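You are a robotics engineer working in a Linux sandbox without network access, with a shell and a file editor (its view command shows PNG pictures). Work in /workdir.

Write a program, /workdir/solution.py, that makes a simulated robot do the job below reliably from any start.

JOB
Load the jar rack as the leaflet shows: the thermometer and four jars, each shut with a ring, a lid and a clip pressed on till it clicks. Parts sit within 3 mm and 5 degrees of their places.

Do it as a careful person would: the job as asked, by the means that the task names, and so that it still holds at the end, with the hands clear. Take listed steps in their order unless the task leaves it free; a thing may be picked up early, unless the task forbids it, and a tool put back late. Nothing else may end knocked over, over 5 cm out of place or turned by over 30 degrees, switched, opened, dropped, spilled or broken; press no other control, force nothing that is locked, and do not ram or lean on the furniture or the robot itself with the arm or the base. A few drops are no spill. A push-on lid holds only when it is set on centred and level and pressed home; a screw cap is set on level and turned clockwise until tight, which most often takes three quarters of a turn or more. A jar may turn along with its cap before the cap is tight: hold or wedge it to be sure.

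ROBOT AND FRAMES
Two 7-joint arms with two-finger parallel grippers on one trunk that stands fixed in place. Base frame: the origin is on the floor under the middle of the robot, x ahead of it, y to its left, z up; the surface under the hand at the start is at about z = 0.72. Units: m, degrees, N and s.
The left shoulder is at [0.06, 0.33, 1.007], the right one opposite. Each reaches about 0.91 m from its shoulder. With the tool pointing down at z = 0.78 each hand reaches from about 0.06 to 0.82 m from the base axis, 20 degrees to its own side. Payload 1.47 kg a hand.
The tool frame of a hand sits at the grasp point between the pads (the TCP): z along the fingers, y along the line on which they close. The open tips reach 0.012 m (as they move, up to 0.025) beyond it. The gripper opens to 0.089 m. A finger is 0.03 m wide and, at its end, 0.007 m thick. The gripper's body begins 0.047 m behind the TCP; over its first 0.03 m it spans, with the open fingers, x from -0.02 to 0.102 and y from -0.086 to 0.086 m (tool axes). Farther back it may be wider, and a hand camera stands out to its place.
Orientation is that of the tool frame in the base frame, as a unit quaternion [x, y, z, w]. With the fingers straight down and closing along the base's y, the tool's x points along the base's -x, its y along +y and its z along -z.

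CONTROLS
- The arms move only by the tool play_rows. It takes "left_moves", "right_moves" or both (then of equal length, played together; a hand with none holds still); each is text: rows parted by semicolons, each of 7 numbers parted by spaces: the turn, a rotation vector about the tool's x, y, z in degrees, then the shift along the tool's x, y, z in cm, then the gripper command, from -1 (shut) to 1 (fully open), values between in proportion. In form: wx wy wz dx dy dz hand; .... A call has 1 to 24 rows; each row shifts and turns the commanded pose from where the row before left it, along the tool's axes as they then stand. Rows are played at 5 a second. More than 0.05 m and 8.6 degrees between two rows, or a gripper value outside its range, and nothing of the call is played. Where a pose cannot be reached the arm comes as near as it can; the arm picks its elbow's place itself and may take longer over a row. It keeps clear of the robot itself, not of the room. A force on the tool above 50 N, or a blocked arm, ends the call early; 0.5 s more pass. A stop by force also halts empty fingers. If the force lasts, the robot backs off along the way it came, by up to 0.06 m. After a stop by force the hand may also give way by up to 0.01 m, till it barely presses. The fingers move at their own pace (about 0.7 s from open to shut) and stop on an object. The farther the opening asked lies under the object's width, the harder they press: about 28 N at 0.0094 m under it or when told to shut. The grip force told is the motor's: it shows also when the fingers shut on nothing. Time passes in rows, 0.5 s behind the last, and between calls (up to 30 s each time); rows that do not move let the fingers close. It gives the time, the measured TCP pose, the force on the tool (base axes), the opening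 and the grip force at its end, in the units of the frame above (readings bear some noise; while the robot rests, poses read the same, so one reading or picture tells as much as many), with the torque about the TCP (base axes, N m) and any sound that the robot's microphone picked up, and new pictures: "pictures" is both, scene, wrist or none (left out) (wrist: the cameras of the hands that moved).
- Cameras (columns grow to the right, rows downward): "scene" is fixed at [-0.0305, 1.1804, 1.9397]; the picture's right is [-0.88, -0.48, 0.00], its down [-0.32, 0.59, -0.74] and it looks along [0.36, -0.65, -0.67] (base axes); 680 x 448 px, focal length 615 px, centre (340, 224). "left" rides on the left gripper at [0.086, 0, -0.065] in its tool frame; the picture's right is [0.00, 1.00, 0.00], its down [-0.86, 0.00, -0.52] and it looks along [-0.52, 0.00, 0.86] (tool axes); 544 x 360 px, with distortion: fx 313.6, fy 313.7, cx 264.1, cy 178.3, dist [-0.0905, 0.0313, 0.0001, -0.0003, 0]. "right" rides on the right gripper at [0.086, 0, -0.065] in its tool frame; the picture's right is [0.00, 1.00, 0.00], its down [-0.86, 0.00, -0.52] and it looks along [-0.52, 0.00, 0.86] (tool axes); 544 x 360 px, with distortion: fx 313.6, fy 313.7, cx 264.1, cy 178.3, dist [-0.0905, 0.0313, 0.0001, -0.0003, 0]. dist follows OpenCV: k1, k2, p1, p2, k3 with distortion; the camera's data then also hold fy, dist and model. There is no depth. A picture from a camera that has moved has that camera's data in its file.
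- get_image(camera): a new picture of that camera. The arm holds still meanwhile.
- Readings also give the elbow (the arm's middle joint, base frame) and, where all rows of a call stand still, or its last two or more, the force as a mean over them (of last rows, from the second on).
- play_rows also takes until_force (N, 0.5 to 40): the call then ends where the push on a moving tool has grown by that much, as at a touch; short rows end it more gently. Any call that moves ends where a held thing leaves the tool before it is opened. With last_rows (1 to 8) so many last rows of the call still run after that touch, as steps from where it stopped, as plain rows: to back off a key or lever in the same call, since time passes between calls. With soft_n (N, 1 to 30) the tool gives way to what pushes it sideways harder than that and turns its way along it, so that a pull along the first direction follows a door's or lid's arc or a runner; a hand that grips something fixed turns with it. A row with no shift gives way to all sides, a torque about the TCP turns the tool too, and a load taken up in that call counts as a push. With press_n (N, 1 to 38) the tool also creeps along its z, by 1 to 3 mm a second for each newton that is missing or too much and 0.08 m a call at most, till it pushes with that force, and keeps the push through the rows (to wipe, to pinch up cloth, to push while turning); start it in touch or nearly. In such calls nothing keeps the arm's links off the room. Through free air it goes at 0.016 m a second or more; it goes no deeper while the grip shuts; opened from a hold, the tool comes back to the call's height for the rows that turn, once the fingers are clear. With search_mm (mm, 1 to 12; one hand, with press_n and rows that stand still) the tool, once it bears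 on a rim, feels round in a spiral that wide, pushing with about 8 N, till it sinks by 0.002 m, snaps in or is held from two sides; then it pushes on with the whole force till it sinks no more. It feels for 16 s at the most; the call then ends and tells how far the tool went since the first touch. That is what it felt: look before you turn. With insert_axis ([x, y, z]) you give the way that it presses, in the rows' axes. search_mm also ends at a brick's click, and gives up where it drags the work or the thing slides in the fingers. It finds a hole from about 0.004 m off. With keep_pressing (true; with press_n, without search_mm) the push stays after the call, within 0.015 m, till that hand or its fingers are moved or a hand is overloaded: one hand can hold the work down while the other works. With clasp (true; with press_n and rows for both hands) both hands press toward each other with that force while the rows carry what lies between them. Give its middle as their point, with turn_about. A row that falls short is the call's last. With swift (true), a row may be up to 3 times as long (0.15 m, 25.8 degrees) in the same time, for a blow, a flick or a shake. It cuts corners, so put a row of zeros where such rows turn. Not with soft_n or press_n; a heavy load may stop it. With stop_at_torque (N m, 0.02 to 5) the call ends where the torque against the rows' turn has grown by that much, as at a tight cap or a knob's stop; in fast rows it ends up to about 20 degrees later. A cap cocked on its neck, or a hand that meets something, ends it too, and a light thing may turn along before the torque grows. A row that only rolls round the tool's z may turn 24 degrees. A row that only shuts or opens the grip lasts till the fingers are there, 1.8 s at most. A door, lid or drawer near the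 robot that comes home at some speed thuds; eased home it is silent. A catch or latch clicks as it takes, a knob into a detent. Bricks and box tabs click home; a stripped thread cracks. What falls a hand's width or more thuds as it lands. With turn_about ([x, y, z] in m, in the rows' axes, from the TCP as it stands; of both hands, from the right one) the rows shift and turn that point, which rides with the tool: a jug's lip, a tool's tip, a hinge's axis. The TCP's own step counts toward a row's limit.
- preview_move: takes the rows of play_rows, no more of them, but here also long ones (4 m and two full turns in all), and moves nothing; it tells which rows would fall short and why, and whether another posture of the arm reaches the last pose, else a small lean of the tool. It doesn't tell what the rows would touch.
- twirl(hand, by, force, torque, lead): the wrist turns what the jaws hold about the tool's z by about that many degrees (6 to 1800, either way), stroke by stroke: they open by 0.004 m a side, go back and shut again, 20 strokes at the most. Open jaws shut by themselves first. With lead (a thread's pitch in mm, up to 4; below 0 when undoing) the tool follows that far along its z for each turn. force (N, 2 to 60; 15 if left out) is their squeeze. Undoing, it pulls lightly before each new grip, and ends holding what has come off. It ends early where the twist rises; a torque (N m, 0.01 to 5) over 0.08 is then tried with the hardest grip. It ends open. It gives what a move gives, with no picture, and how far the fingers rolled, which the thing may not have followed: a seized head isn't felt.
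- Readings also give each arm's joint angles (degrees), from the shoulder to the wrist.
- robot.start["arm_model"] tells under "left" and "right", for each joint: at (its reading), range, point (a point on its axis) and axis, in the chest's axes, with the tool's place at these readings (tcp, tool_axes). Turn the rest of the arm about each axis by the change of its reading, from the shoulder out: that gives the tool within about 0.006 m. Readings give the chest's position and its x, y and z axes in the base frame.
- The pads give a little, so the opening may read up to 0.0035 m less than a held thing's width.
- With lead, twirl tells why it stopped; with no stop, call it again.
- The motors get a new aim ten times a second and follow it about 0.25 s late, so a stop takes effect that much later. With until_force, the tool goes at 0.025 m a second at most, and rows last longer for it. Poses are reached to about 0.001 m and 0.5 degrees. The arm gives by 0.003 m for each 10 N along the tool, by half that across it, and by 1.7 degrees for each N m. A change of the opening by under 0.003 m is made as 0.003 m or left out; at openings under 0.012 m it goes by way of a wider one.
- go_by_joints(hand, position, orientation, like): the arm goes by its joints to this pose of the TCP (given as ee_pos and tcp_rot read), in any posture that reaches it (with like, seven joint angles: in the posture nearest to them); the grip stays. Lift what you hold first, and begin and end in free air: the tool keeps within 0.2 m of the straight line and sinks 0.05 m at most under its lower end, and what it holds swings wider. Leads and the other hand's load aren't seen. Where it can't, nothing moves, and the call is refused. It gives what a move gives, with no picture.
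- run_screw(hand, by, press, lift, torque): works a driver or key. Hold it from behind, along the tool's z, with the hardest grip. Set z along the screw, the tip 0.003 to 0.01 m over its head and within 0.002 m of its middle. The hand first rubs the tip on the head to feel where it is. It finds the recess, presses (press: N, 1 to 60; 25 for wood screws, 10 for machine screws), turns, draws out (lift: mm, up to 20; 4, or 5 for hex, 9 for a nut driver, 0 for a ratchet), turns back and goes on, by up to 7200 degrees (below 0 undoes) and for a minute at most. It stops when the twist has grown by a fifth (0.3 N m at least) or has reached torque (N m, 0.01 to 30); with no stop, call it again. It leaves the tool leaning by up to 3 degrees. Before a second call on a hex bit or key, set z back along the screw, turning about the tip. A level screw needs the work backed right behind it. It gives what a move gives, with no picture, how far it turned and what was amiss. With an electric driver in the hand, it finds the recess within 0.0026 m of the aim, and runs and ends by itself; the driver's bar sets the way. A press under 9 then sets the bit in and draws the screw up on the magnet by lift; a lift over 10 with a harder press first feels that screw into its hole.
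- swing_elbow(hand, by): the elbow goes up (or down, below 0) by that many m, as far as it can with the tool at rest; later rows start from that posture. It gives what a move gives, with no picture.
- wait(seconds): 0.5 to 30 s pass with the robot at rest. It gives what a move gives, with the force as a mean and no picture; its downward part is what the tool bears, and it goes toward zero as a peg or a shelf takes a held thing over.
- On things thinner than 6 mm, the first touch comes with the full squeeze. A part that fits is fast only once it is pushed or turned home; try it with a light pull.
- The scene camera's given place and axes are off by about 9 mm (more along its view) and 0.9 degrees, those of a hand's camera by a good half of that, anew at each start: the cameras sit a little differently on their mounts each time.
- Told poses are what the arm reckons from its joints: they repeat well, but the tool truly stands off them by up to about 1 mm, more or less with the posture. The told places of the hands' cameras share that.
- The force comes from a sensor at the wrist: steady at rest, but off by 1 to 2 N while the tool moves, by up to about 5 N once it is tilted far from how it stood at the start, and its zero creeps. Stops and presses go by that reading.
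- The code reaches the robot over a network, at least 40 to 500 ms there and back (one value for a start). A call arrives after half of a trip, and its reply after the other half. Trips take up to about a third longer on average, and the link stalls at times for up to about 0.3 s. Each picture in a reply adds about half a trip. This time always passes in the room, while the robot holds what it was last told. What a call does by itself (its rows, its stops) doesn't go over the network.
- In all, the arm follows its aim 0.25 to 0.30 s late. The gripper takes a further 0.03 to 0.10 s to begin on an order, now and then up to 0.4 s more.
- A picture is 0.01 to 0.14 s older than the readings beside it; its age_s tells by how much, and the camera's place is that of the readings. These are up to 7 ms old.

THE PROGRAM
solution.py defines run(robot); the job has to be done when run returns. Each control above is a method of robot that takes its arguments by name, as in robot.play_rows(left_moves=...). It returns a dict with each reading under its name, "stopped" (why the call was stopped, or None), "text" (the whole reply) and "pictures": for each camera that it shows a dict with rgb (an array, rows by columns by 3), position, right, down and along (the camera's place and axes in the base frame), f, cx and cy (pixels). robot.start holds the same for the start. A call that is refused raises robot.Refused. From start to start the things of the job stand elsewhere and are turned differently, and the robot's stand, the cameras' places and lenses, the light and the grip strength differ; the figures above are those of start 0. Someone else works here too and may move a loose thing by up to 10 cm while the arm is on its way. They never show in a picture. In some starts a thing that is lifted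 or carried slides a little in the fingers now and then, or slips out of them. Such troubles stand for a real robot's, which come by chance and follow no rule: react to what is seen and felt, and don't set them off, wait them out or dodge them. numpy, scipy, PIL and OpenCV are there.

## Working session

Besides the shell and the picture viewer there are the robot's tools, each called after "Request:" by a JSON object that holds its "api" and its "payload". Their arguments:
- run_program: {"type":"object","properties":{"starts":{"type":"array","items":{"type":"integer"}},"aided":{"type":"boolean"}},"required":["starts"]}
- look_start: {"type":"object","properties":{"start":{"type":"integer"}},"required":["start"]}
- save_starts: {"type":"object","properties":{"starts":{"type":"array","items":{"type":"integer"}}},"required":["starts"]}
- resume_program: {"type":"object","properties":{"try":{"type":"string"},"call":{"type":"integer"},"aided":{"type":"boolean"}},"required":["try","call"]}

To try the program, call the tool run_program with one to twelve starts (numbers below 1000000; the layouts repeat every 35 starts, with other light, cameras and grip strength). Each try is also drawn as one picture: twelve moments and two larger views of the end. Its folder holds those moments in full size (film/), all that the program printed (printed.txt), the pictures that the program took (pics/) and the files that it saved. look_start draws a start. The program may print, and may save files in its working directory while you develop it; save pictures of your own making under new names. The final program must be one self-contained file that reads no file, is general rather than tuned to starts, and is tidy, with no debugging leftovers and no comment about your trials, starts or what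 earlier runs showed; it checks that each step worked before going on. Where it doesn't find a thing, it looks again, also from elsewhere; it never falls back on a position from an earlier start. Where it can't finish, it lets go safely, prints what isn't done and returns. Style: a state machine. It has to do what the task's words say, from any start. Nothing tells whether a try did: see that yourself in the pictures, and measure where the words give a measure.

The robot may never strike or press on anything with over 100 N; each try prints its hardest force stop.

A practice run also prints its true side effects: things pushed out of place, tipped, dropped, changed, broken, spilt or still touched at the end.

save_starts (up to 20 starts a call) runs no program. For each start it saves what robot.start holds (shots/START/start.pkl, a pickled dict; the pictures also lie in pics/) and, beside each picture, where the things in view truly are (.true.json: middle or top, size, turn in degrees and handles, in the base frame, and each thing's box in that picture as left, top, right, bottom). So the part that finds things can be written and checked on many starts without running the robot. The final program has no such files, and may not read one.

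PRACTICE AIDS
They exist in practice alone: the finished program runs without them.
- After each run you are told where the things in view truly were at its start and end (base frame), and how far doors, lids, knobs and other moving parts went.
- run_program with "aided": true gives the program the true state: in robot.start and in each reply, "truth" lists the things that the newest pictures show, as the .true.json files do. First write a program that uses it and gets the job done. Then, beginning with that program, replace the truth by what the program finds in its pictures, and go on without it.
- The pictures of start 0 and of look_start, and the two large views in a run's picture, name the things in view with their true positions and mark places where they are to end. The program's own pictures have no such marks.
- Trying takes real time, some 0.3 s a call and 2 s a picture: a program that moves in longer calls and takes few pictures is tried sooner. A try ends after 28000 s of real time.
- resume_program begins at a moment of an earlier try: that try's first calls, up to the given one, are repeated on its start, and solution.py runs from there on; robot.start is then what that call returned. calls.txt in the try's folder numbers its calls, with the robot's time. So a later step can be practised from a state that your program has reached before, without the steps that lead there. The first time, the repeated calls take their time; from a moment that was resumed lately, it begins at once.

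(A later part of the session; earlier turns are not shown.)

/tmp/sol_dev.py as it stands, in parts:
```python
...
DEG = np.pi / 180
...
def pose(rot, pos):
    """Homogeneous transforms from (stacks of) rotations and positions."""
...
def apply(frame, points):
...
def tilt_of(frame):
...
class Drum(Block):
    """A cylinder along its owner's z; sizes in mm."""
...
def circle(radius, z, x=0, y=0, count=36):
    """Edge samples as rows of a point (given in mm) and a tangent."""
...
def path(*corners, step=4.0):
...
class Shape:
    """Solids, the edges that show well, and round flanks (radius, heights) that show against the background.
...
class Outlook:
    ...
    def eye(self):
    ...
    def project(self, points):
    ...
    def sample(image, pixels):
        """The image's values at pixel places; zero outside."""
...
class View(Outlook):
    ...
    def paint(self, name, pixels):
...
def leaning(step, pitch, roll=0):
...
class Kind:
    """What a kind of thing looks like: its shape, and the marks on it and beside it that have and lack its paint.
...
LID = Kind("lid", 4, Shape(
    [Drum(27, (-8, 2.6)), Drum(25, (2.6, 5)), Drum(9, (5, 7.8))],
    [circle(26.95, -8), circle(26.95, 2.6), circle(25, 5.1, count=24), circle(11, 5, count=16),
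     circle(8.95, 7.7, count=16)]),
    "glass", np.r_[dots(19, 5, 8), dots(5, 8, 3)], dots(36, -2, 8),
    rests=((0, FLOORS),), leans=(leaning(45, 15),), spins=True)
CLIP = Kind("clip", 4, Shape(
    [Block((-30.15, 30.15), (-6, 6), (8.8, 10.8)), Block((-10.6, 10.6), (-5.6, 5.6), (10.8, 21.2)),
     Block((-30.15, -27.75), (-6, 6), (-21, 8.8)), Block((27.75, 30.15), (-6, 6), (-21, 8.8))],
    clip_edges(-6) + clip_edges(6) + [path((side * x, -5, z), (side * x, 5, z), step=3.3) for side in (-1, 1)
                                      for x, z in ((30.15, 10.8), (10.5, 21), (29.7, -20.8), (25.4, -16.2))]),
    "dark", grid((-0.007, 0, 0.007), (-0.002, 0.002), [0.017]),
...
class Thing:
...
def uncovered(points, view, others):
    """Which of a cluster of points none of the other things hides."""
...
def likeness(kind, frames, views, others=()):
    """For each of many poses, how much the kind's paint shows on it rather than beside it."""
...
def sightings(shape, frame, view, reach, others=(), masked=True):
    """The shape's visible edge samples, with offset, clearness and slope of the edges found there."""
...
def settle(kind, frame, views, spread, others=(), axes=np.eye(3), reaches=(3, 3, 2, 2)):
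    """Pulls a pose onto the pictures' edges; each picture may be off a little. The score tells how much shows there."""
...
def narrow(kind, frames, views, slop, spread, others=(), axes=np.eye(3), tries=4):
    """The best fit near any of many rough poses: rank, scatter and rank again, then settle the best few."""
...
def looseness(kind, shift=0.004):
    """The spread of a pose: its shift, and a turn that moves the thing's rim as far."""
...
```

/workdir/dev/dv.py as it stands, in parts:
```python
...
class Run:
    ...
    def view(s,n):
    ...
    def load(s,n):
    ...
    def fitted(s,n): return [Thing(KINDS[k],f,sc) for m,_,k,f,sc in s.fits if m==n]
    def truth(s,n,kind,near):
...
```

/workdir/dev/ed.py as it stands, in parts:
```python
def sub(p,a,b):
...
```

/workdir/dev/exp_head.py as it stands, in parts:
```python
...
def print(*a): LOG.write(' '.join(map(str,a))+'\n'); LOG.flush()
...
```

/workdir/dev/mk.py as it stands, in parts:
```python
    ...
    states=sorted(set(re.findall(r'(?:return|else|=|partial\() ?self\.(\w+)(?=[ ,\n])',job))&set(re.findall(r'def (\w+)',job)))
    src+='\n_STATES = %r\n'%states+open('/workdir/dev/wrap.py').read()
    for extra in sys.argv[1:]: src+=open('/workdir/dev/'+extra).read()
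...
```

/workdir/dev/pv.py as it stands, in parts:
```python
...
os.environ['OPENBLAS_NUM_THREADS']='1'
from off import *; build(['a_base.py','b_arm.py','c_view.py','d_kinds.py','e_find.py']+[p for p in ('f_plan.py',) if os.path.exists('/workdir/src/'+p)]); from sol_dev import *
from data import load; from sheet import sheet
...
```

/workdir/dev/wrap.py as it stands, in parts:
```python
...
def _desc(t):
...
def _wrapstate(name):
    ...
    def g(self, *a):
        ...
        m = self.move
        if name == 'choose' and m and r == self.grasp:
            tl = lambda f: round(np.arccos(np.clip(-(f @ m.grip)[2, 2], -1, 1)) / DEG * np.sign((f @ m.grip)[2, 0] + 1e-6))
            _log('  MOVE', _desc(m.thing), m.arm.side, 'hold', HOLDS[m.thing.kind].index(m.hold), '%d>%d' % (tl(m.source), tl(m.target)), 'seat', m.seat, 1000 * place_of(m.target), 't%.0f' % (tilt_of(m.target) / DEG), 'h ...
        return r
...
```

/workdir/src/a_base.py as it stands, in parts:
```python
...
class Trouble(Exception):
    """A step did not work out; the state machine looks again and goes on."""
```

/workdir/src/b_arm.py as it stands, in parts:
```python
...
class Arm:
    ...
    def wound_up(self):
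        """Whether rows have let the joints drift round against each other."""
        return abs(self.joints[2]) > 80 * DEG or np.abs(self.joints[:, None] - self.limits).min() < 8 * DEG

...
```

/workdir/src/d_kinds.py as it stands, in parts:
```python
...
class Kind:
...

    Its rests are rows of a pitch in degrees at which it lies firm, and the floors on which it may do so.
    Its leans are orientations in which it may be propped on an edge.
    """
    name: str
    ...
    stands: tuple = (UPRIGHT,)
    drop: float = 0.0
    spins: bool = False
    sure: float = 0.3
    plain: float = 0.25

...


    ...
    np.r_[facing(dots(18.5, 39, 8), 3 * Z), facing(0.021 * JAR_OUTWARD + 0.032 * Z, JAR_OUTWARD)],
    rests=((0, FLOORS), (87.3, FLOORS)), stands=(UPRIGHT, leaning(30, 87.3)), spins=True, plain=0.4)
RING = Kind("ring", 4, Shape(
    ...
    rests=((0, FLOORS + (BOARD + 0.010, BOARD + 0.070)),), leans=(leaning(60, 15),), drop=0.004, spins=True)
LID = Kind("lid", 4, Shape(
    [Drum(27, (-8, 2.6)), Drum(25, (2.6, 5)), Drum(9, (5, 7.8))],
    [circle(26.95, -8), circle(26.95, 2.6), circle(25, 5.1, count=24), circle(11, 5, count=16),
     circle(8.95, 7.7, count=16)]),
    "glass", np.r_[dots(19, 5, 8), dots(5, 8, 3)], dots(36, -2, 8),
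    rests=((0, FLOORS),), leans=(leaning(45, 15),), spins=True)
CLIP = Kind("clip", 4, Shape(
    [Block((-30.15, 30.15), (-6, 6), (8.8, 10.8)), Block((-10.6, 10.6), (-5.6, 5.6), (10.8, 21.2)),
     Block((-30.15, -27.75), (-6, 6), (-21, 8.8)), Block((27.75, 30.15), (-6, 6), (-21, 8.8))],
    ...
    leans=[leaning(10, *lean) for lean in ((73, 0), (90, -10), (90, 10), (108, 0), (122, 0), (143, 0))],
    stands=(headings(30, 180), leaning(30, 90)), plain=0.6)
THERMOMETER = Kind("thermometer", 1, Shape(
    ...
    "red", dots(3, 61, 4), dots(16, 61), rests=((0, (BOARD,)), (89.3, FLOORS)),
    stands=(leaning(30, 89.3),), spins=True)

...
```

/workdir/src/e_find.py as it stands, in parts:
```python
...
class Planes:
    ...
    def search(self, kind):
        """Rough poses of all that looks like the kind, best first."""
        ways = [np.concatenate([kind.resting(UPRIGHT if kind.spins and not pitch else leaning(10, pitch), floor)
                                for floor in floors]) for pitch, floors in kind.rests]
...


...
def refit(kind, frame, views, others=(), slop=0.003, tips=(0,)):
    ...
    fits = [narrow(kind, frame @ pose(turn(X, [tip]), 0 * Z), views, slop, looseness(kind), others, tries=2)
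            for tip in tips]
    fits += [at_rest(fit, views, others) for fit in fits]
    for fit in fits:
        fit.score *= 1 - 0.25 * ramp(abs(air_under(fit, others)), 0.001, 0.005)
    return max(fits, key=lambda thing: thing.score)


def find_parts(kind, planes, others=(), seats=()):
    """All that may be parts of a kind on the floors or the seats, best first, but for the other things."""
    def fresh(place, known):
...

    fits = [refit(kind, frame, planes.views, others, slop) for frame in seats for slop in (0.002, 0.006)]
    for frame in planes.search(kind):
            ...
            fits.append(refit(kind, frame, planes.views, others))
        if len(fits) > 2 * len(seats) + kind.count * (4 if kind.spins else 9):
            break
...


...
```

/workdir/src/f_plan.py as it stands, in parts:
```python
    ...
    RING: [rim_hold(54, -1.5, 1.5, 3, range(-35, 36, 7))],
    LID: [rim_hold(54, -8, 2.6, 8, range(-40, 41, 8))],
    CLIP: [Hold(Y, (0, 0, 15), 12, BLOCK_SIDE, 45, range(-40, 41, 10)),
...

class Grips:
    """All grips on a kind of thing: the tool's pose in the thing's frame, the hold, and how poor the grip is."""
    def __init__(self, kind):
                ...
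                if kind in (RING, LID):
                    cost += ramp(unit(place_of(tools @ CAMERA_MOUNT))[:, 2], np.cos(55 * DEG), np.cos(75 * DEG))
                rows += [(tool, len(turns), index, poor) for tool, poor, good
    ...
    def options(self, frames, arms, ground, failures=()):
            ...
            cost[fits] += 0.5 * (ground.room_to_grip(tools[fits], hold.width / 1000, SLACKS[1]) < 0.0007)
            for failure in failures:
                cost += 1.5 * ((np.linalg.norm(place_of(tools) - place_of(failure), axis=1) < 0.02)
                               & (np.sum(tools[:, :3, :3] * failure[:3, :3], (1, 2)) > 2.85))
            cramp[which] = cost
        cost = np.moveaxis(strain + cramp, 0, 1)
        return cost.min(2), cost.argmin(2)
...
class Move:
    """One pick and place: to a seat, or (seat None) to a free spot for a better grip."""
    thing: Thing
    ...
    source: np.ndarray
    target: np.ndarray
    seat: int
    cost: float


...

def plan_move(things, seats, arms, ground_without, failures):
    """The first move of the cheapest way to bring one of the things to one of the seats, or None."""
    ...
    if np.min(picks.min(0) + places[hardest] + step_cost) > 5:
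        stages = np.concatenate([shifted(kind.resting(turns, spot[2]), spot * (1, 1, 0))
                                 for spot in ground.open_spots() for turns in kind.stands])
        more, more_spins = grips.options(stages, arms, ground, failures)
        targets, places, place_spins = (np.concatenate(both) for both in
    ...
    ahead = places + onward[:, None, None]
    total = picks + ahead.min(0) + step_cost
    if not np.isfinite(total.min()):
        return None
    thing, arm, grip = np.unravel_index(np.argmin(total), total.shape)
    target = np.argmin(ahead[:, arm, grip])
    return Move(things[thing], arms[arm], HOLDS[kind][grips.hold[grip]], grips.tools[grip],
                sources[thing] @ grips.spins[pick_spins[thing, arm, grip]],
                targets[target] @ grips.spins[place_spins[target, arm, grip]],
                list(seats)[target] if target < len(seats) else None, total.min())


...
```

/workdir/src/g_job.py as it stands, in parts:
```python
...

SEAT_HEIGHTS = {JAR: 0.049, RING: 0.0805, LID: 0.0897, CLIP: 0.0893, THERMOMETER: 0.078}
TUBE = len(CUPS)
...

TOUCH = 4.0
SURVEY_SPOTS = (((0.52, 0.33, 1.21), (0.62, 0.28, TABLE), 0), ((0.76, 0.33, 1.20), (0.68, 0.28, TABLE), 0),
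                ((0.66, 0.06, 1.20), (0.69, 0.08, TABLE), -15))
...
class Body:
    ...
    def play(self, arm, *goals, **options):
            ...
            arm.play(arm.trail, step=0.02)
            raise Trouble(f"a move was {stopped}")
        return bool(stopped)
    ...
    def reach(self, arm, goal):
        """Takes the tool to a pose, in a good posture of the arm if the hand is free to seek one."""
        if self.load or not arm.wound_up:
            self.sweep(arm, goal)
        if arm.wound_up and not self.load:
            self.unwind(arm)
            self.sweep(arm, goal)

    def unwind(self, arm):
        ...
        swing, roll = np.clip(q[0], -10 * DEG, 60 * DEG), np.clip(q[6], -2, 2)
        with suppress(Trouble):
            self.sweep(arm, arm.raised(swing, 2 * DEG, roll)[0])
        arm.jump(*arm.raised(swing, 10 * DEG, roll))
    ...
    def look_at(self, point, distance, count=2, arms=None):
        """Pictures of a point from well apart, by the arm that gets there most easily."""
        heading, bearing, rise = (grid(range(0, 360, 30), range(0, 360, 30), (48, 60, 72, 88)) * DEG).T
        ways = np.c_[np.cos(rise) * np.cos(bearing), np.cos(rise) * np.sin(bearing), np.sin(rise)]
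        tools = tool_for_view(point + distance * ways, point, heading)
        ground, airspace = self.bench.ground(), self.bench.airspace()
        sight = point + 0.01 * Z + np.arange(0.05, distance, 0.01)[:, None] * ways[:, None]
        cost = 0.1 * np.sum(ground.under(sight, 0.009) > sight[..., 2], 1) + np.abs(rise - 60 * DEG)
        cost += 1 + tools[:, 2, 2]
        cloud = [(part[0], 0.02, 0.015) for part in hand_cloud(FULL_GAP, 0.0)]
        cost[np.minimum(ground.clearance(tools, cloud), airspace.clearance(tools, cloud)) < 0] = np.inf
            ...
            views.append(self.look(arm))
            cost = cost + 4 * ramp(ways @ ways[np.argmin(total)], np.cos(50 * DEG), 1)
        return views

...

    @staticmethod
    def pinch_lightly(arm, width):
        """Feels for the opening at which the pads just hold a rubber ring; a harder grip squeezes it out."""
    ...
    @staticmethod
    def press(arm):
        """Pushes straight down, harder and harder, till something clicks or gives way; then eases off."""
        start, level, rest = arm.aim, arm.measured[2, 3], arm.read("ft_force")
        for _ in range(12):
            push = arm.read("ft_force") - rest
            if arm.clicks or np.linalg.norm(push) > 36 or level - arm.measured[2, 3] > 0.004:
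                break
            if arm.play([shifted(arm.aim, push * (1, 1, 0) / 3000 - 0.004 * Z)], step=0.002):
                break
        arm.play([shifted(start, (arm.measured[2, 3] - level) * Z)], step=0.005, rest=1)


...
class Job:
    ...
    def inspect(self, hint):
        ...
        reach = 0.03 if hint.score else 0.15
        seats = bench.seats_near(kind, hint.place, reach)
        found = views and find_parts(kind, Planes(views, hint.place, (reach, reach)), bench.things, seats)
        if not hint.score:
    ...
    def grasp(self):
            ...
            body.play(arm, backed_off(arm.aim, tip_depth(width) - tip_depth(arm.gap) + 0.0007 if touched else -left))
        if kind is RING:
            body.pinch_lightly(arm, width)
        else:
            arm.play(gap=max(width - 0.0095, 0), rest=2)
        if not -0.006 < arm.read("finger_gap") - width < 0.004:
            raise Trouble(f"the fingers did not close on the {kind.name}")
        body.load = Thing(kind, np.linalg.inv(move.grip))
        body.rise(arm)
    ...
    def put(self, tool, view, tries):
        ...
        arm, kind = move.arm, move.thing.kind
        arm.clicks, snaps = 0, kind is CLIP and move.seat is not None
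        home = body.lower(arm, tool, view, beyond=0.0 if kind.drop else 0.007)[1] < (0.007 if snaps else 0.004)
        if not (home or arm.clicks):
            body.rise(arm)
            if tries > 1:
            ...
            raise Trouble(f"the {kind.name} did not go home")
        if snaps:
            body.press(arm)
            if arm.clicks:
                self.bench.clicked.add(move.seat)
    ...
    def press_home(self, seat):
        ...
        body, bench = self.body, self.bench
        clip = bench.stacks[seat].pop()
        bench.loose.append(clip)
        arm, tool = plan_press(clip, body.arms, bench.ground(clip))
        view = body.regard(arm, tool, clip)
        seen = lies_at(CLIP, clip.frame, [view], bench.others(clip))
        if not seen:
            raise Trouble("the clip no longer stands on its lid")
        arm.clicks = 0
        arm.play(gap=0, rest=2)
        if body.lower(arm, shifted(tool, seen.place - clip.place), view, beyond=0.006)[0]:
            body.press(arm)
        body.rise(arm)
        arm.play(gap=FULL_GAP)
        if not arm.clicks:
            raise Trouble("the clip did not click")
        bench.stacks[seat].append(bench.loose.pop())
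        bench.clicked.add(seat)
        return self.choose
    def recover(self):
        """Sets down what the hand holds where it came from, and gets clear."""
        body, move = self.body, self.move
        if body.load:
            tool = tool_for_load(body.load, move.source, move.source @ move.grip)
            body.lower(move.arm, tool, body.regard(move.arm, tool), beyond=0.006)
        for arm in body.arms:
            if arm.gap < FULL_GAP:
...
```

View /workdir/out/a.png

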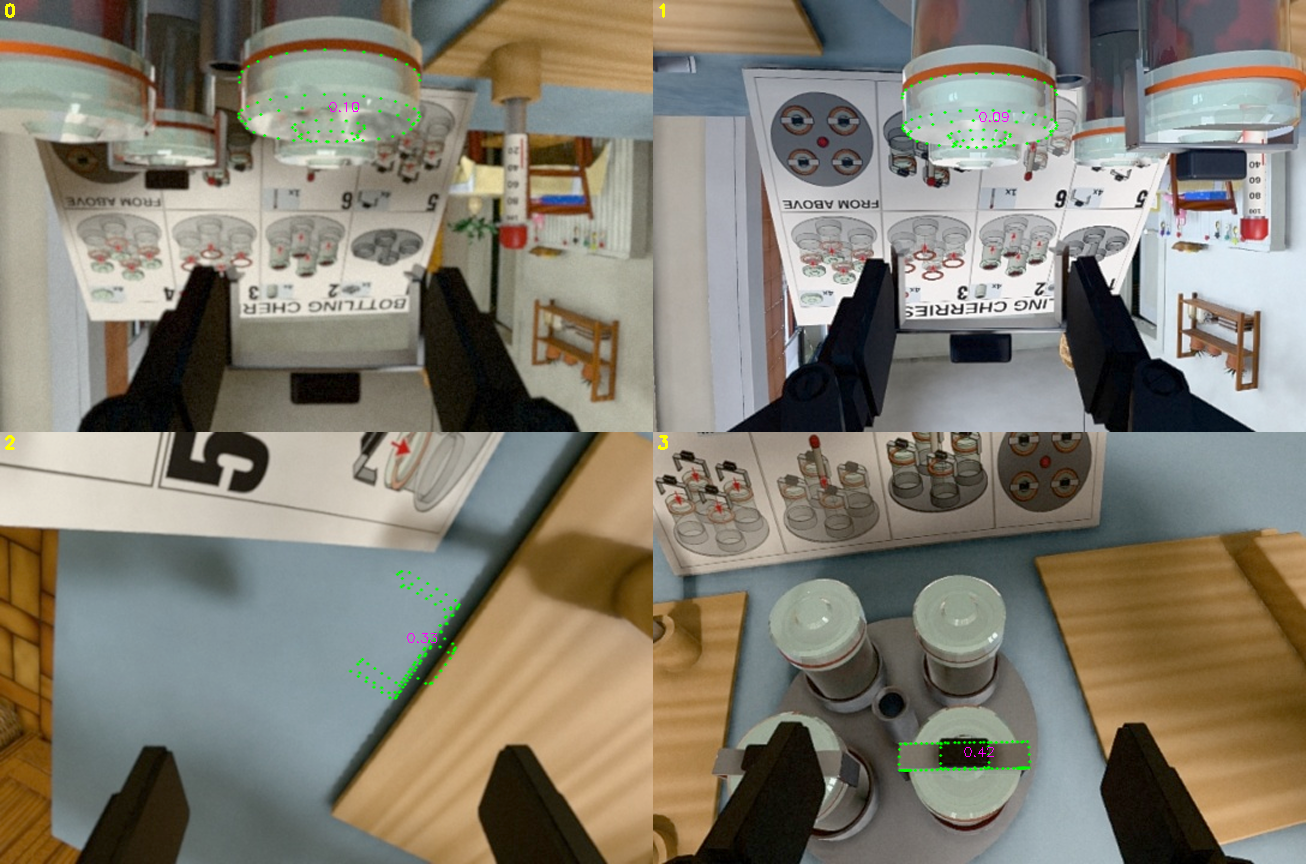

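```bash
cd /workdir && cat dev/items.py dev/supp.py | head -60; dev/r <<'E'
for name,n in (('025_start47',353),('025_start60',547)):
    r=Run(name); v=r.view(n); f=r.fitted(n)[-1]
    oth=[t for t in r.things(n) if np.linalg.norm(t.place-f.place)>.005]+[Thing(CLIP,v.tool@r.load(n).frame)]
    print(likeness(LID,f.frame[None],[v],oth))
    for m in LID.marks,LID.beside:
        p=apply(f.frame,m[:,:3]); print(np.round(v.paint('glass',v.project(p)),1), uncovered(p,v,oth)*1, 100*(v.sample(v.chroma,v.project(p))-v.lens.table).mean(0))
    pts,off,clear,sl=sightings(LID.shape,f.frame,v,2,oth); print(len(pts),np.mean(clear*np.exp(-(off/1.2)**2)))
E
```

```text
from supp import *
import re
def all_runs(pat='02'): return [d.split('/')[-1] for d in sorted(glob.glob('/workdir/runs/%s*'%pat)) if os.path.exists(d+'/dev.pkl')]
def true_items(kind,test=lambda tr,v,t:True,pat='02',maxd=.004):
    """(run, n, view, thing) for fits that agree with the truth"""
    out=[]
    for name in all_runs(pat):
        R=Run(name); seen=set()
        for n,fn,k,f,sc in R.fits:
            if k!=kind.name or n in seen or not R.pics[n]['truth']: continue
            tr=[t for t in R.pics[n]['truth'] if NAMES[t['name']] is kind and np.linalg.norm(t['centre']-place_of(f))<maxd and abs(t['tilt']-tilt_of(f)/DEG)<3]
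            if not tr: continue
            v=R.view(n); t=Thing(kind,f,sc)
            if v.sees(v.project(t.place[None]))[0] and test(tr[0],v,t): seen.add(n); out.append((R,n,v,t,tr[0]))
    return out
from dv import *
def support(v,t,half,size=640,others=()):
    k=size/2/(half*v.scale(t.place)); im=draw(v,[],k)
    P,T,sh=in_sight(t.kind.shape,t.frame,v); sh&=uncovered(P,v,others)
    off,cl,sl=v.edges(P[sh],T[sh],2); slack=.5+.0003*np.linalg.norm(sl,axis=1); g=cl*np.exp(-(off/slack)**2)
    for p,q in zip((v.project(P[sh])+.5)*k-.5,g):
        cv2.circle(im,tuple((p*16).round().astype(int)),26,(0,int(255*min(1,2*q)),int(255*min(1,2-2*q))),-1,cv2.LINE_AA,4)
    u=(v.project(t.place[None])[0]+.5)*k
    return cv2.getRectSubPix(im,(size,size),(float(u[0]),float(u[1])))
[-0.]
[0.7 0.  0.  0.1 0.  0.2 0.2 0.  0.2 0.  0. ] [1 1 1 1 1 1 1 1 1 1 1] [ 15.8 -13.3]
[0.  0.  0.  0.5 0.3 0.  0.2 0.8] [1 1 1 1 1 1 1 1] [ 20.1 -15.3]
88 0.38568677375395505
[-0.]
[0.1 0.  0.  0.4 0.  0.  0.  0.2 0.1 0.4 0.3] [1 1 1 1 1 1 1 1 1 1 1] [ 17.4 -13.5]
[0.  0.1 0.  0.8 0.  0.  0.  1. ] [1 1 1 1 1 1 1 1] [ 13.7 -11.8]
89 0.4444850276076891
```

```bash
cd /workdir && dev/r <<'E'
from supp import *
r=Run('025_start59'); ns=(285,287,289,291,293,295,305,307,311,317); V=[r.view(n) for n in ns]
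tr=r.truth(285,LID,np.array([.494,.25,.738])); print({k:tr[k] for k in tr if k!='box'})
K=Kind('lid',4,Shape(LID.shape.solids,[LID.shape.edges,circle(20.5,-8,count=28)]),'glass',LID.marks,LID.beside,spins=True,plain=.6)
best=max((narrow(K,pose(R,tr['centre'])[None],V[:4],.004,looseness(K)) for R in leaning(45,147)),key=lambda t:t.score)
best=settle(K,best.frame,V,looseness(K))
print(best.score,best.place*1000,tilt_of(best.frame)/DEG,best.frame[:3,2])
sheet([support(v,best,.04,330) for v in V[:8]],'out/a.png',4)
E
```

```text
Traceback (most recent call last):
  File "/tmp/scratch_9334.py", line 4, in <module>
    tr=r.truth(285,LID,np.array([.494,.25,.738])); print({k:tr[k] for k in tr if k!='box'})
  File "/workdir/dev/dv.py", line 16, in truth
    return min((t for t in s.pics[n]['truth'] if NAMES[t['name']] is kind),key=lambda t:np.linalg.norm(t['centre']-near))
ValueError: min() iterable argument is empty
```

View /workdir/out/a.png

```text
The path /workdir/out/a.png does not exist. Please provide a valid path.
```

```bash
cd /workdir && dev/r <<'E'
from supp import *
r=Run('025_start59'); ns=(285,287,289,291,293,295,305,307,311,317); V=[r.view(n) for n in ns]
for n in (283,287,295,311,319):
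    for t in r.pics[n]['truth']:
        if NAMES.get(t['name']) is LID and t['tilt']>5: print(n,{k:t[k] for k in t if k!='box'})
K=Kind('lid',4,Shape(LID.shape.solids,[LID.shape.edges,circle(20.5,-8,count=28)]),'glass',LID.marks,LID.beside,spins=True,plain=.6)
fits=[narrow(K,pose(R,(.494,.25,.738))[None],V[:4],.004,looseness(K)) for R in leaning(45,147)]
best=max(fits,key=lambda t:t.score)
best=settle(K,best.frame,V,looseness(K))
print(best.score,best.place*1000,tilt_of(best.frame)/DEG,best.frame[:3,2])
sheet([support(v,best,.04,330) for v in V[:8]],'out/a.png',4)
E
```

```text
0.4624612851880036 [494.  260.7 727.6] 179.38040707200514 [-0. -0. -1.]
```

View /workdir/out/a.png

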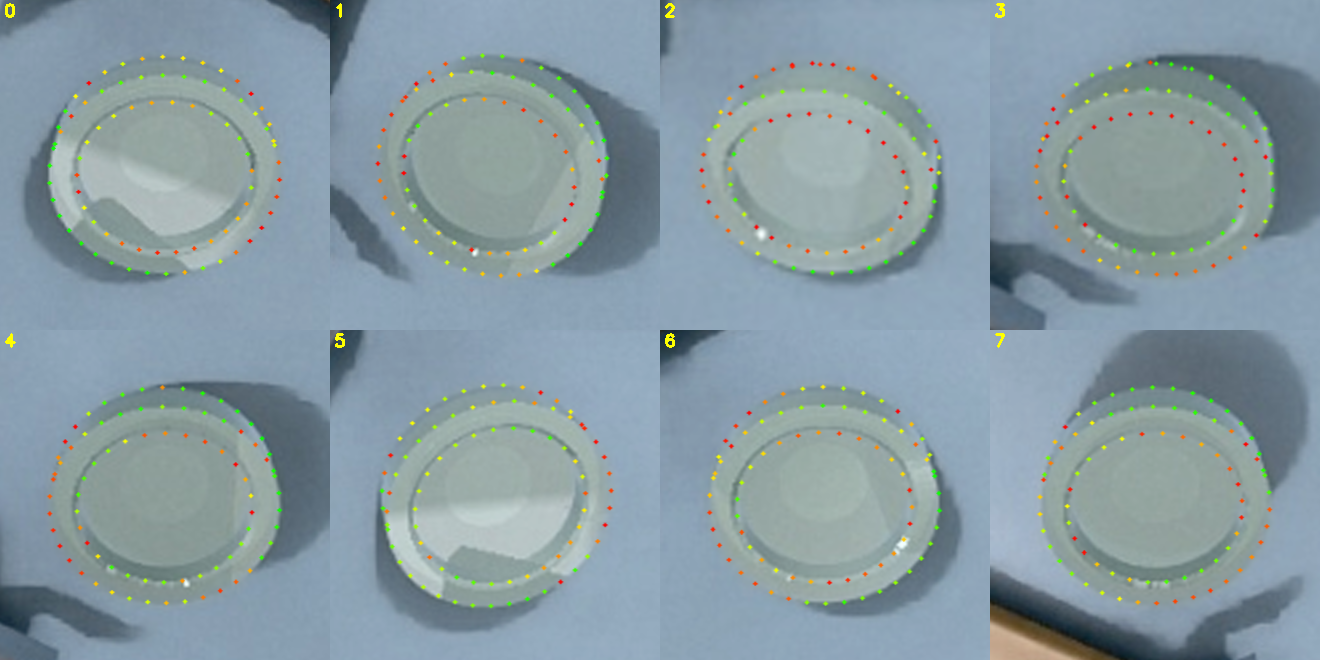

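```bash
cd /workdir && cat > /tmp/e2.py <<'E'
import sys; sys.path.insert(0,'/workdir/dev')
from ed import sub
a,b,d,e,f,g=['src/'+n for n in ('a_base.py','b_arm.py','d_kinds.py','e_find.py','f_plan.py','g_job.py')]
sub(a,'''    """A step did not work out; the state machine looks again and goes on."""
''','''    """A step did not work out; the state machine looks again and goes on."""


class OutOfReach(Trouble):
    """An arm came to the end of its reach or of a joint."""
''')
sub(b,'''        return abs(self.joints[2]) > 80 * DEG or np.abs(self.joints[:, None] - self.limits).min() < 8 * DEG''',
'''        q = self.joints
        return abs(q[2]) > 80 * DEG or abs(q[4]) > 120 * DEG or np.abs(q[:, None] - self.limits).min() < 8 * DEG''')
sub(g,'''            raise Trouble(f"a move was {stopped}")''','''            raise (OutOfReach if stopped == "out of reach" else Trouble)(f"a move was {stopped}")''')
sub(g,'''        """Takes the tool to a pose, in a good posture of the arm if the hand is free to seek one."""
        if self.load or not arm.wound_up:
            self.sweep(arm, goal)
        if arm.wound_up and not self.load:
            self.unwind(arm)
            self.sweep(arm, goal)
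''','''        """Takes the tool to a pose. A poor posture of the arm is put right; with a load, only if it has to be."""
        with suppress(OutOfReach):
            if self.load or not arm.wound_up:
                self.sweep(arm, goal)
                if self.load or not arm.wound_up:
                    return
        self.unwind(arm)
        self.sweep(arm, goal)
''')
sub(g,'''        with suppress(Trouble):
            self.sweep(arm, arm.raised(swing, 2 * DEG, roll)[0])''','''        with suppress(OutOfReach):
            self.sweep(arm, arm.raised(swing, 2 * DEG, roll)[0])''')
# look_at
sub(g,'''        heading, bearing, rise = (grid(range(0, 360, 30), range(0, 360, 30), (48, 60, 72, 88)) * DEG).T
        ways = np.c_[np.cos(rise) * np.cos(bearing), np.cos(rise) * np.sin(bearing), np.sin(rise)]
        tools = tool_for_view(point + distance * ways, point, heading)
''','''        heading, bearing, rise, farther = grid(*[np.arange(0, 360, 30) * DEG] * 2, np.radians((48, 60, 72, 88)), (0, 0.1)).T
        ways = np.c_[np.cos(rise) * np.cos(bearing), np.cos(rise) * np.sin(bearing), np.sin(rise)]
        tools = tool_for_view(point + (distance + farther[:, None]) * ways, point, heading)
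''')
sub(g,'''        cost += 1 + tools[:, 2, 2]
''','''        cost += 1 + tools[:, 2, 2] + 12 * farther
''')
sub(g,'''            cost = cost + 4 * ramp(ways @ ways[np.argmin(total)], np.cos(50 * DEG), 1)
''','''            alike = ways @ ways[np.argmin(total)]
            cost = np.where(alike < np.cos(15 * DEG), cost + 4 * ramp(alike, np.cos(50 * DEG), 1), np.inf)
''')
sub(e,'''            for tip in tips]
    fits += [at_rest''','''            for tip in tips]
    if kind.spins and abs(frame[2, 2]) < 0.5:
        reversed_ = pose(turn(Z, np.pi) @ frame[:3, :3], place_of(frame) + np.outer(around(0.012, 0.004), frame[:3, 2]))
        fits.append(narrow(kind, reversed_, views, slop, looseness(kind), others, tries=2))
    fits += [at_rest''')
sub(g,'''        seats = bench.seats_near(kind, hint.place, reach)
        found = views and find_parts(kind, Planes(views, hint.place, (reach, reach)), bench.things, seats)''',
'''        likely = bench.seats_near(kind, hint.place, reach) + [hint.frame] * bool(hint.score)
        found = views and find_parts(kind, Planes(views, hint.place, (reach, reach)), bench.things, likely)''')
sub(e,'''def find_parts(kind, planes, others=(), seats=()):
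    """All that may be parts of a kind on the floors or the seats, best first, but for the other things."""''',
'''def find_parts(kind, planes, others=(), likely=()):
    """All that may be parts of a kind on the floors or at the likely poses, best first, but for the other things."""''')
sub(e,'for frame in seats for slop','for frame in likely for slop')
sub(e,'2 * len(seats) +','2 * len(likely) +')
# press / seat
sub(g,'''    def press(arm):
        """Pushes straight down, harder and harder, till something clicks or gives way; then eases off."""
        start, level, rest = arm.aim, arm.measured[2, 3], arm.read("ft_force")
        for _ in range(12):
            push = arm.read("ft_force") - rest
            if arm.clicks or np.linalg.norm(push) > 36 or level - arm.measured[2, 3] > 0.004:
                break
            if arm.play([shifted(arm.aim, push * (1, 1, 0) / 3000 - 0.004 * Z)], step=0.002):
                break
        arm.play([shifted(start, (arm.measured[2, 3] - level) * Z)], step=0.005, rest=1)
''','''    def press(arm, force):
        """Pushes down harder and harder, yielding sideways, till something clicks or gives way; then eases off.

        Returns how far the tool sank.
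        """
        aim, start, rest = arm.aim, place_of(arm.measured), arm.read("ft_force")
        for _ in range(12):
            push = arm.read("ft_force") - rest
            if arm.clicks or np.linalg.norm(push) > force or start[2] - arm.measured[2, 3] > 0.004:
                break
            if arm.play([shifted(arm.aim, push * (1, 1, 0) / 3000 - min(force / 4000, 0.004) * Z)], step=0.002):
                break
        arm.play([shifted(aim, place_of(arm.measured) - start)], step=0.005, rest=1)
        return start[2] - arm.measured[2, 3]

    def coax(self, arm, left):
        """Lets a load that bears on a chamfer find its way in. Returns the height that is left then."""
        level = arm.measured[2, 3] - left
        if self.press(arm, 9) > 0.002:
            self.play(arm, shifted(arm.aim, (level - 0.007 - arm.measured[2, 3]) * Z), step=0.002, until_force=TOUCH)
        return arm.measured[2, 3] - level
''')
sub(g,'''        arm.clicks, snaps = 0, kind is CLIP and move.seat is not None
        home = body.lower(arm, tool, view, beyond=0.0 if kind.drop else 0.007)[1] < (0.007 if snaps else 0.004)
        if not (home or arm.clicks):
''','''        arm.clicks, seats = 0, move.seat is not None
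        left = body.lower(arm, tool, view, beyond=0.0 if kind.drop else 0.007)[1]
        if left > kind.leeway and seats and kind is not RING:
            left = body.coax(arm, left)
        if left > (kind.leeway if seats else 0.011) and not arm.clicks:
''')
sub(g,'''        if snaps:
            body.press(arm)
''','''        if seats and kind is CLIP:
            body.press(arm, PUSH)
''')
sub(g,"TOUCH = 4.0\n","TOUCH, PUSH = 4.0, 36.0\n")
sub(d,'''    drop: float = 0.0
''','''    drop: float = 0.0
    leeway: float = 0.0045
''')
sub(d,'''    Its leans are orientations in which it may be propped on an edge.
''','''    Its leans are orientations in which it may be propped on an edge, its stands those in which it may be set down.
    It is let go from the drop above its seat, and is home if it bears within the leeway of that.
''')
sub(d,"spins=True, plain=0.4)","spins=True, leeway=0.011, plain=0.4)")
sub(d,"leaning(30, 90)), plain=0.6)","leaning(30, 90)), leeway=0.006, plain=0.6)")
sub(d,"stands=(leaning(30, 89.3),), spins=True)","stands=(leaning(30, 89.3),), spins=True, leeway=0.011)")
sub(g,"CLIP: 0.0893","CLIP: 0.091")
sub(g,'''        clip = bench.stacks[seat].pop()
        bench.loose.append(clip)
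        arm, tool = plan_press(clip, body.arms, bench.ground(clip))
        view = body.regard(arm, tool, clip)
        seen = lies_at(CLIP, clip.frame, [view], bench.others(clip))
        if not seen:
            raise Trouble("the clip no longer stands on its lid")
        arm.clicks = 0
        arm.play(gap=0, rest=2)
        if body.lower(arm, shifted(tool, seen.place - clip.place), view, beyond=0.006)[0]:
            body.press(arm)
''','''        clip = bench.stacks[seat][-1]
        arm, tool = plan_press(clip, body.arms, bench.ground(clip))
        view = body.regard(arm, tool, clip)
        seen = track(clip, [view], bench.things)
        if seen.score < 0.7 * CLIP.sure or apart(seen.place, clip.place) > 0.005:
            bench.doubt(bench.stacks[seat].pop())
            raise Trouble("the clip no longer stands on its lid")
        arm.clicks = 0
        arm.play(gap=0, rest=2)
        if body.lower(arm, shifted(tool, seen.place - clip.place), view, beyond=0.006)[0]:
            body.press(arm, PUSH)
''')
sub(g,'''        if not arm.clicks:
            raise Trouble("the clip did not click")
        bench.stacks[seat].append(bench.loose.pop())
''','''        if not arm.clicks:
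            bench.loose.append(bench.stacks[seat].pop())
            raise Trouble("the clip did not click")
''')
# set down
sub(f,'''        stages = np.concatenate([shifted(kind.resting(turns, spot[2]), spot * (1, 1, 0))
                                 for spot in ground.open_spots() for turns in kind.stands])
''','''        stages = stages_for(kind, ground)
''')
sub(f,'''def plan_move(things''','''def stages_for(kind, ground):
    """Poses in which a kind of part may be set down for a while."""
    return np.concatenate([shifted(kind.resting(turns, spot[2]), spot * (1, 1, 0))
                           for spot in ground.open_spots() for turns in kind.stands])


def plan_move(things''')
open('/workdir/'+f,'a').write('''

def plan_set_down(load, move, ground, failures):
    """The tool's pose that puts a load back, or else on a free spot; failing that, on whatever lies below."""
    frames = np.concatenate([move.source[None], stages_for(load.kind, ground)])[:, None] @ grips_on(load.kind).spins
    tools = frames.reshape(-1, 4, 4) @ np.linalg.inv(load.frame)
    cost = 2.0 * (np.arange(len(tools)) >= frames.shape[1]) + tools[:, 2, 2] + 9 * tried(tools, failures)
    fits = (tools[:, 2, 2] < -0.4) & (ground.room_to_grip(tools, move.hold.width / 1000, SLACKS[-1]) > -0.001)
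    cost[fits] += ground.strain(move.arm, shifted(tools[fits], HOVER * Z))[1]
    cost[~fits] = np.inf
    if np.isfinite(cost.min()):
        return tools[np.argmin(cost)]
    return shifted(move.arm.aim, (TABLE - (move.arm.aim @ load.frame)[2, 3]) * Z)
''')
sub(f,'''            for failure in failures:
                cost += 1.5 * ((np.linalg.norm(place_of(tools) - place_of(failure), axis=1) < 0.02)
                               & (np.sum(tools[:, :3, :3] * failure[:3, :3], (1, 2)) > 2.85))
            cramp[which] = cost
''','''            cramp[which] = cost + 1.5 * tried(tools, failures)
''')
sub(f,'''class Grips:''','''def tried(tools, failures):
    """How often each pose, or one much like it, has failed."""
    return sum((np.linalg.norm(place_of(tools) - place_of(failure), axis=1) < 0.02)
               & (np.sum(tools[:, :3, :3] * failure[:3, :3], (1, 2)) > 2.85) for failure in failures)


class Grips:''')
sub(g,'''        """Sets down what the hand holds where it came from, and gets clear."""
        body, move = self.body, self.move
        if body.load:
            tool = tool_for_load(body.load, move.source, move.source @ move.grip)
            body.lower(move.arm, tool, body.regard(move.arm, tool), beyond=0.006)
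''','''        """Sets down what the hand holds, and gets clear."""
        body, move = self.body, self.move
        if body.load:
            tool = plan_set_down(body.load, move, self.bench.ground(), self.failures)
            self.failures.append(tool)
            body.lower(move.arm, tool, body.regard(move.arm, tool), beyond=0.012)
            self.bench.suspect(body.load.kind, place_of(self.failures.pop()))
''')
# lid marks
sub(d,'''LID = Kind("lid", 4, Shape(
    [Drum(27, (-8, 2.6)), Drum(25, (2.6, 5)), Drum(9, (5, 7.8))],
    [circle(26.95, -8), circle(26.95, 2.6), circle(25, 5.1, count=24), circle(11, 5, count=16),
     circle(8.95, 7.7, count=16)]),
    "glass", np.r_[dots(19, 5, 8), dots(5, 8, 3)], dots(36, -2, 8),
    rests=((0, FLOORS),), leans=(leaning(45, 15),), spins=True)''','''LID = Kind("lid", 4, Shape(
    [Drum(27, (-8, 2.6)), Drum(25, (2.6, 5)), Drum(9, (5, 7.8))],
    [circle(26.95, -8), circle(26.95, 2.6), circle(25, 5.1, count=24), circle(11, 5, count=16),
     circle(8.95, 7.7, count=16), circle(20.8, -8, count=24)]),
    "glass", np.r_[facing(np.r_[dots(19, 5, 8), dots(5, 8, 3)], 1.4 * Z), facing(dots(16, -8, 10), -1.4 * Z),
                   facing(dots(27, -4, 16), unit(dots(27, 0, 16)))],
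    np.r_[facing(dots(36, -2, 8), 1.4 * Z), facing(dots(36, -2, 8), -1.4 * Z)],
    rests=((0, FLOORS),), leans=(leaning(45, 15),), spins=True)''')
E
python /tmp/e2.py && cat > dev/nopress.py <<'E'

_press = Body.press
def _pr(arm, force):
    if force > 20 and arm.gap > 0 and len(_S['job'].bench.clicked) % 2: return _log('    (press skipped)')
    return _press(arm, force)
Body.press = staticmethod(_pr)
E
python dev/mk.py && dev/r <<'E'
for name,n in (('025_start47',353),('025_start60',547)):
    r=Run(name); v=r.view(n); f=r.fitted(n)[-1]
    oth=[t for t in r.things(n) if np.linalg.norm(t.place-f.place)>.005]+[Thing(CLIP,v.tool@r.load(n).frame)]
    print(likeness(LID,f.frame[None],[v],oth), track(f,[v],oth,.003).score)
r=Run('025_start46')
for ns in ((41,),(106,),(141,),(110,)):
    V=[r.view(n) for n in ns]; tr=r.truth(ns[0],JAR,np.array([.87,.46,.745]))
    f=find_parts(JAR,Planes(V,tr['centre'],(.03,.03)),r.things(ns[0])[:4])
    print([(round(t.score,2),1000*(t.place-tr['centre']),round(tilt_of(t.frame)/DEG)) for t in f])
from items import *
its=true_items(LID,pat='025'); print(len(its))
out=[]
for R,n,v,t,tr in its[::2]:
    oth=[o for o in R.things(n) if np.linalg.norm(o.place-t.place)>.005]
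    if R.load(n) and R.load(n).kind is not LID: oth.append(Thing(R.load(n).kind,v.tool@R.load(n).frame))
    out.append((round(np.arcsin(unit(v.eye-t.place)[2])/DEG),t.score,settle(LID,t.frame,[v],FLAT*looseness(LID),oth).score))
out=np.array(sorted(out))
for lo,hi in ((0,30),(30,45),(45,60),(60,91)):
    o=out[(out[:,0]>=lo)&(out[:,0]<hi)]
    if len(o): print(lo,len(o),np.round(100*np.percentile(o[:,1:],(0,25,50),axis=0).T))
E
```

```text
['carry', 'choose', 'comb', 'finish', 'grasp', 'inspect', 'press_home', 'put', 'recover', 'sort_out', 'survey', 'verify']
[0.8] 0.36141729341167084
[0.8] 0.43743387524191674
[(np.float64(0.56), array([-0.2,  1.3,  0.7]), 87)]
[(np.float64(0.42), array([-0. ,  0.4,  0.8]), 87)]
[(np.float64(0.51), array([ 0.2,  0.6, -0.1]), 87)]
[(np.float64(0.52), array([0.5, 0.5, 0.9]), 87)]
97
0 3 [[ 9. 24. 39.]
 [12. 25. 39.]]
30 11 [[42. 45. 48.]
 [42. 44. 48.]]
45 8 [[31. 43. 48.]
 [37. 43. 46.]]
60 27 [[35. 46. 52.]
 [34. 44. 49.]]
```

```bash
cd /workdir && cat > /tmp/e3.py <<'E'
import sys; sys.path.insert(0,'/workdir/dev')
from ed import sub
a,b,d,e,f,g=['src/'+n for n in ('a_base.py','b_arm.py','d_kinds.py','e_find.py','f_plan.py','g_job.py')]
sub(d,"rests=((0, FLOORS),), leans=(leaning(45, 15),), spins=True)","rests=((0, FLOORS), (180, FLOORS)), leans=(leaning(45, 15),), spins=True)")
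sub(e,"UPRIGHT if kind.spins and not pitch else leaning(10, pitch)","leaning(360 if kind.spins and pitch % 180 == 0 else 10, pitch)")
sub(f,"    LID: [rim_hold(54, -8, 2.6, 8, range(-40, 41, 8))],","    LID: [rim_hold(54, -8, 2.6, 8, range(-40, 41, 8)), rim_hold(54, -8, 2.6, 8, range(150, 211, 10), seats=False)],")
sub(f,"ramp(unit(place_of(tools @ CAMERA_MOUNT))[:, 2], np.cos(55 * DEG), np.cos(75 * DEG))","ramp(np.abs(unit(place_of(tools @ CAMERA_MOUNT))[:, 2]), np.cos(55 * DEG), np.cos(75 * DEG))")
sub(f,'''    """One pick and place: to a seat, or (seat None) to a free spot for a better grip."""''',
'''    """One pick and place: to a seat, or (seat None) to a free spot for a better grip, or (no target) to the other hand."""''')
sub(f,'''    target: np.ndarray
    seat: int
    cost: float
''','''    target: np.ndarray = None
    seat: int = None
''')
sub(f,'''    total = picks + ahead.min(0) + step_cost
    if not np.isfinite(total.min()):
        return None
    thing, arm, grip = np.unravel_index(np.argmin(total), total.shape)
    target = np.argmin(ahead[:, arm, grip])
    return Move(things[thing], arms[arm], HOLDS[kind][grips.hold[grip]], grips.tools[grip],
                sources[thing] @ grips.spins[pick_spins[thing, arm, grip]],
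                targets[target] @ grips.spins[place_spins[target, arm, grip]],
                list(seats)[target] if target < len(seats) else None, total.min())
''','''    total = picks + np.where((kind is LID) & ~grips.seats, 9, ahead.min(0)) + step_cost
    if not np.isfinite(total.min()):
        return None
    thing, arm, grip = np.unravel_index(np.argmin(total), total.shape)
    target = np.argmin(ahead[:, arm, grip])
    move = Move(things[thing], arms[arm], HOLDS[kind][grips.hold[grip]], grips.tools[grip],
                sources[thing] @ grips.spins[pick_spins[thing, arm, grip]])
    if np.isfinite(ahead[target, arm, grip]):
        move.target = targets[target] @ grips.spins[place_spins[target, arm, grip]]
        move.seat = list(seats)[target] if target < len(seats) else None
    return move


def plan_hand_over(load, giver, taker, ground):
    """Poses in which two hands face each other round a lid, with their jaws crosswise."""
    turns = turn(Z, np.radians((-30, 0, 30)))[:, None] @ turn(X, giver.outward * np.pi / 2) @ headings(15)
    frames = pose(turns.reshape(-1, 1, 3, 3), grid((0.45, 0.55, 0.65), [0], (1.0, 1.1))).reshape(-1, 4, 4)
    offers = frames @ np.linalg.inv(load.frame)
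    closing = np.linalg.inv(load.frame)[:3, 1] * (1, 1, 0)
    grip = pose(np.c_[unit(closing), np.cross(-Z, unit(closing)), -Z], (tip_depth(0.054) - 0.010) * Z)
    cost = 0
    for arm, tools in (giver, offers), (taker, frames @ grip), (taker, frames @ shifted(grip, HOVER * Z)):
        cost += np.where(ground.clearance(tools, hand_cloud(FULL_GAP, 0.0)) > 0.03, ground.strain(arm, tools)[1], np.inf)
    if not np.isfinite(cost.min()):
        raise Trouble("no way to turn the lid over")
    return offers[np.argmin(cost)], grip
''')
sub(g,'''        self.failures.pop()
        return self.carry
''','''        self.failures.pop()
        return self.hand_over if move.target is None else self.carry

    def hand_over(self):
        """Turns a lid the right way up: the other hand takes it from its far side, and then sets it down."""
        body, move = self.body, self.move
        giver, taker = sorted(body.arms, key=lambda arm: arm is not move.arm)
        offer, grip = plan_hand_over(body.load, giver, taker, self.bench.ground())
        body.travel(giver, offer)
        body.parked.clear()
        lid = offer @ body.load.frame
        body.reach(taker, lid @ shifted(grip, HOVER * Z))
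        view = body.look(taker)
        seen = narrow(LID, lid[None], [view], 0.006, looseness(LID) * (1, 1, 1, 0.2, 0.2, 0.2))
        if seen.score < 0.7 * LID.sure:
            raise Trouble("the lid is not to be seen in the other hand")
        tool = shifted(lid @ grip, seen.place - place_of(lid) + place_of(taker.aim - view.tool))
        body.play(taker, tool @ pose(np.eye(3), -0.04 * Z), rest=1)
        body.play(taker, tool, step=0.005, until_force=TOUCH)
        body.grip(taker, LID, move.hold.width / 1000)
        body.load, move.arm = Thing(LID, np.linalg.inv(grip)), taker
        giver.play(gap=FULL_GAP, rest=2)
        body.play(giver, giver.aim @ pose(np.eye(3), -0.1 * Z), step=0.02)
        return self.recover
''')
sub(g,'''        if kind is RING:
            body.pinch_lightly(arm, width)
        else:
            arm.play(gap=max(width - 0.0095, 0), rest=2)
        if not -0.006 < arm.read("finger_gap") - width < 0.004:
            raise Trouble(f"the fingers did not close on the {kind.name}")
''','''        body.grip(arm, kind, width)
''')
sub(g,'''    @staticmethod
    def pinch_lightly''','''    def grip(self, arm, kind, width):
        if kind is RING:
            self.pinch_lightly(arm, width)
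        else:
            arm.play(gap=max(width - 0.0095, 0), rest=2)
        if not -0.006 < arm.read("finger_gap") - width < 0.004:
            raise Trouble(f"the fingers did not close on the {kind.name}")

    @staticmethod
    def pinch_lightly''')
sub('dev/wrap.py',"""        if name == 'choose' and m and r == self.grasp:""","""        if name == 'choose' and m and r == self.grasp and m.target is None: _log('  MOVE', _desc(m.thing), m.arm.side, 'HANDOVER')
        elif name == 'choose' and m and r == self.grasp:""")
sub('dev/wrap.py',", 'cost %.1f' % m.cost)",")")
E
python /tmp/e3.py; python dev/mk.py; sed -n 1,40p dev/t10.py; cat dev/off.py
```

```text
['carry', 'choose', 'comb', 'finish', 'grasp', 'hand_over', 'inspect', 'press_home', 'put', 'recover', 'sort_out', 'survey', 'verify']
from pv import *
KN={k.name:k for k in FURNITURE+PARTS}
SEAT={JAR:.049,RING:.0805,LID:.089,CLIP:.090,THERMOMETER:.078}
for s in map(int,sys.argv[2:]):
    th,cl=pickle.load(open(f'/tmp/scene_{s}.pkl','rb')); things=[Thing(KN[n],f) for n,f in th]; rack=things[0]
    V=calibrated(s)[0]; ends=table_ends([v for v in V if v.eye[2]>1.1])+(-.02,.02); mid=(things[1].place[1]+things[2].place[1])/2; print(s,(1000*(ends-mid)).round(),end=' ')
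    if 'W' in sys.argv[1]: cl=cl+2.*((Ground.YS<ends[0])|(Ground.YS>ends[1]))
    rb=Stub(s%35); arms=[Arm(rb,x) for x in('left','right')]; out=[]; t0=time.time(); done=[]
    R=max(rack.frame[:3,:3]@headings(90),key=lambda r:r[1,0])
    for k in PARTS:
        seats={i:pose(R,apply(rack.frame,np.r_[c/1000,SEAT[k]][None])[0]) for i,c in enumerate(CUPS if k.count==4 else CUPS[:1]*0)}; out.append(k.name[:4])
        if k.name[0] not in sys.argv[1]:
            for t,f in zip([t for t in things if t.kind is k],seats.values()): t.frame=f
            out.pop(); continue
        for n in range(14):
            loose=[t for t in things if t.kind is k and t not in done]
            if not loose: break
            m=plan_move(loose,seats,arms,lambda x:Ground(cl,[t for t in things if t is not x]),())
            if m is None: out.append('NOWAY%s'%[(t.place*1000).round().tolist() for t in loose]); break
            tl=lambda f:round(np.arccos(np.clip(-(f@m.grip)[2,2],-1,1))/DEG*np.sign((f@m.grip)[2,0]+1e-6))
            out.append('%s%d:%d>%d%s(%.1f)'%(m.arm.side[0],HOLDS[k].index(m.hold),tl(m.source),tl(m.target),'' if m.seat is not None else 'st%d'%round(tilt_of(m.target)/DEG),m.cost))
            m.thing.frame=m.target
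            if m.seat is not None: done.append(m.thing); del seats[m.seat]
    print(s,'%.0fs'%(time.time()-t0),' '.join(out),flush=True)
import pickle,numpy as np,sys,types
def build(parts):
    src=''.join(open(f'/workdir/src/{p}').read() for p in parts)
    open('/tmp/sol_dev.py','w').write(src); sys.path.insert(0,'/tmp')
class Stub:
    def __init__(s,n=0): s.start=pickle.load(open(f'/workdir/shots/{n}/start.pkl','rb'))
```

Request:
{"api": "save_starts", "payload": {"starts": [59]}}

```text
shots/59: start.pkl, pics/000_scene.true.json, pics/000_right.true.json, pics/000_left.true.json
```

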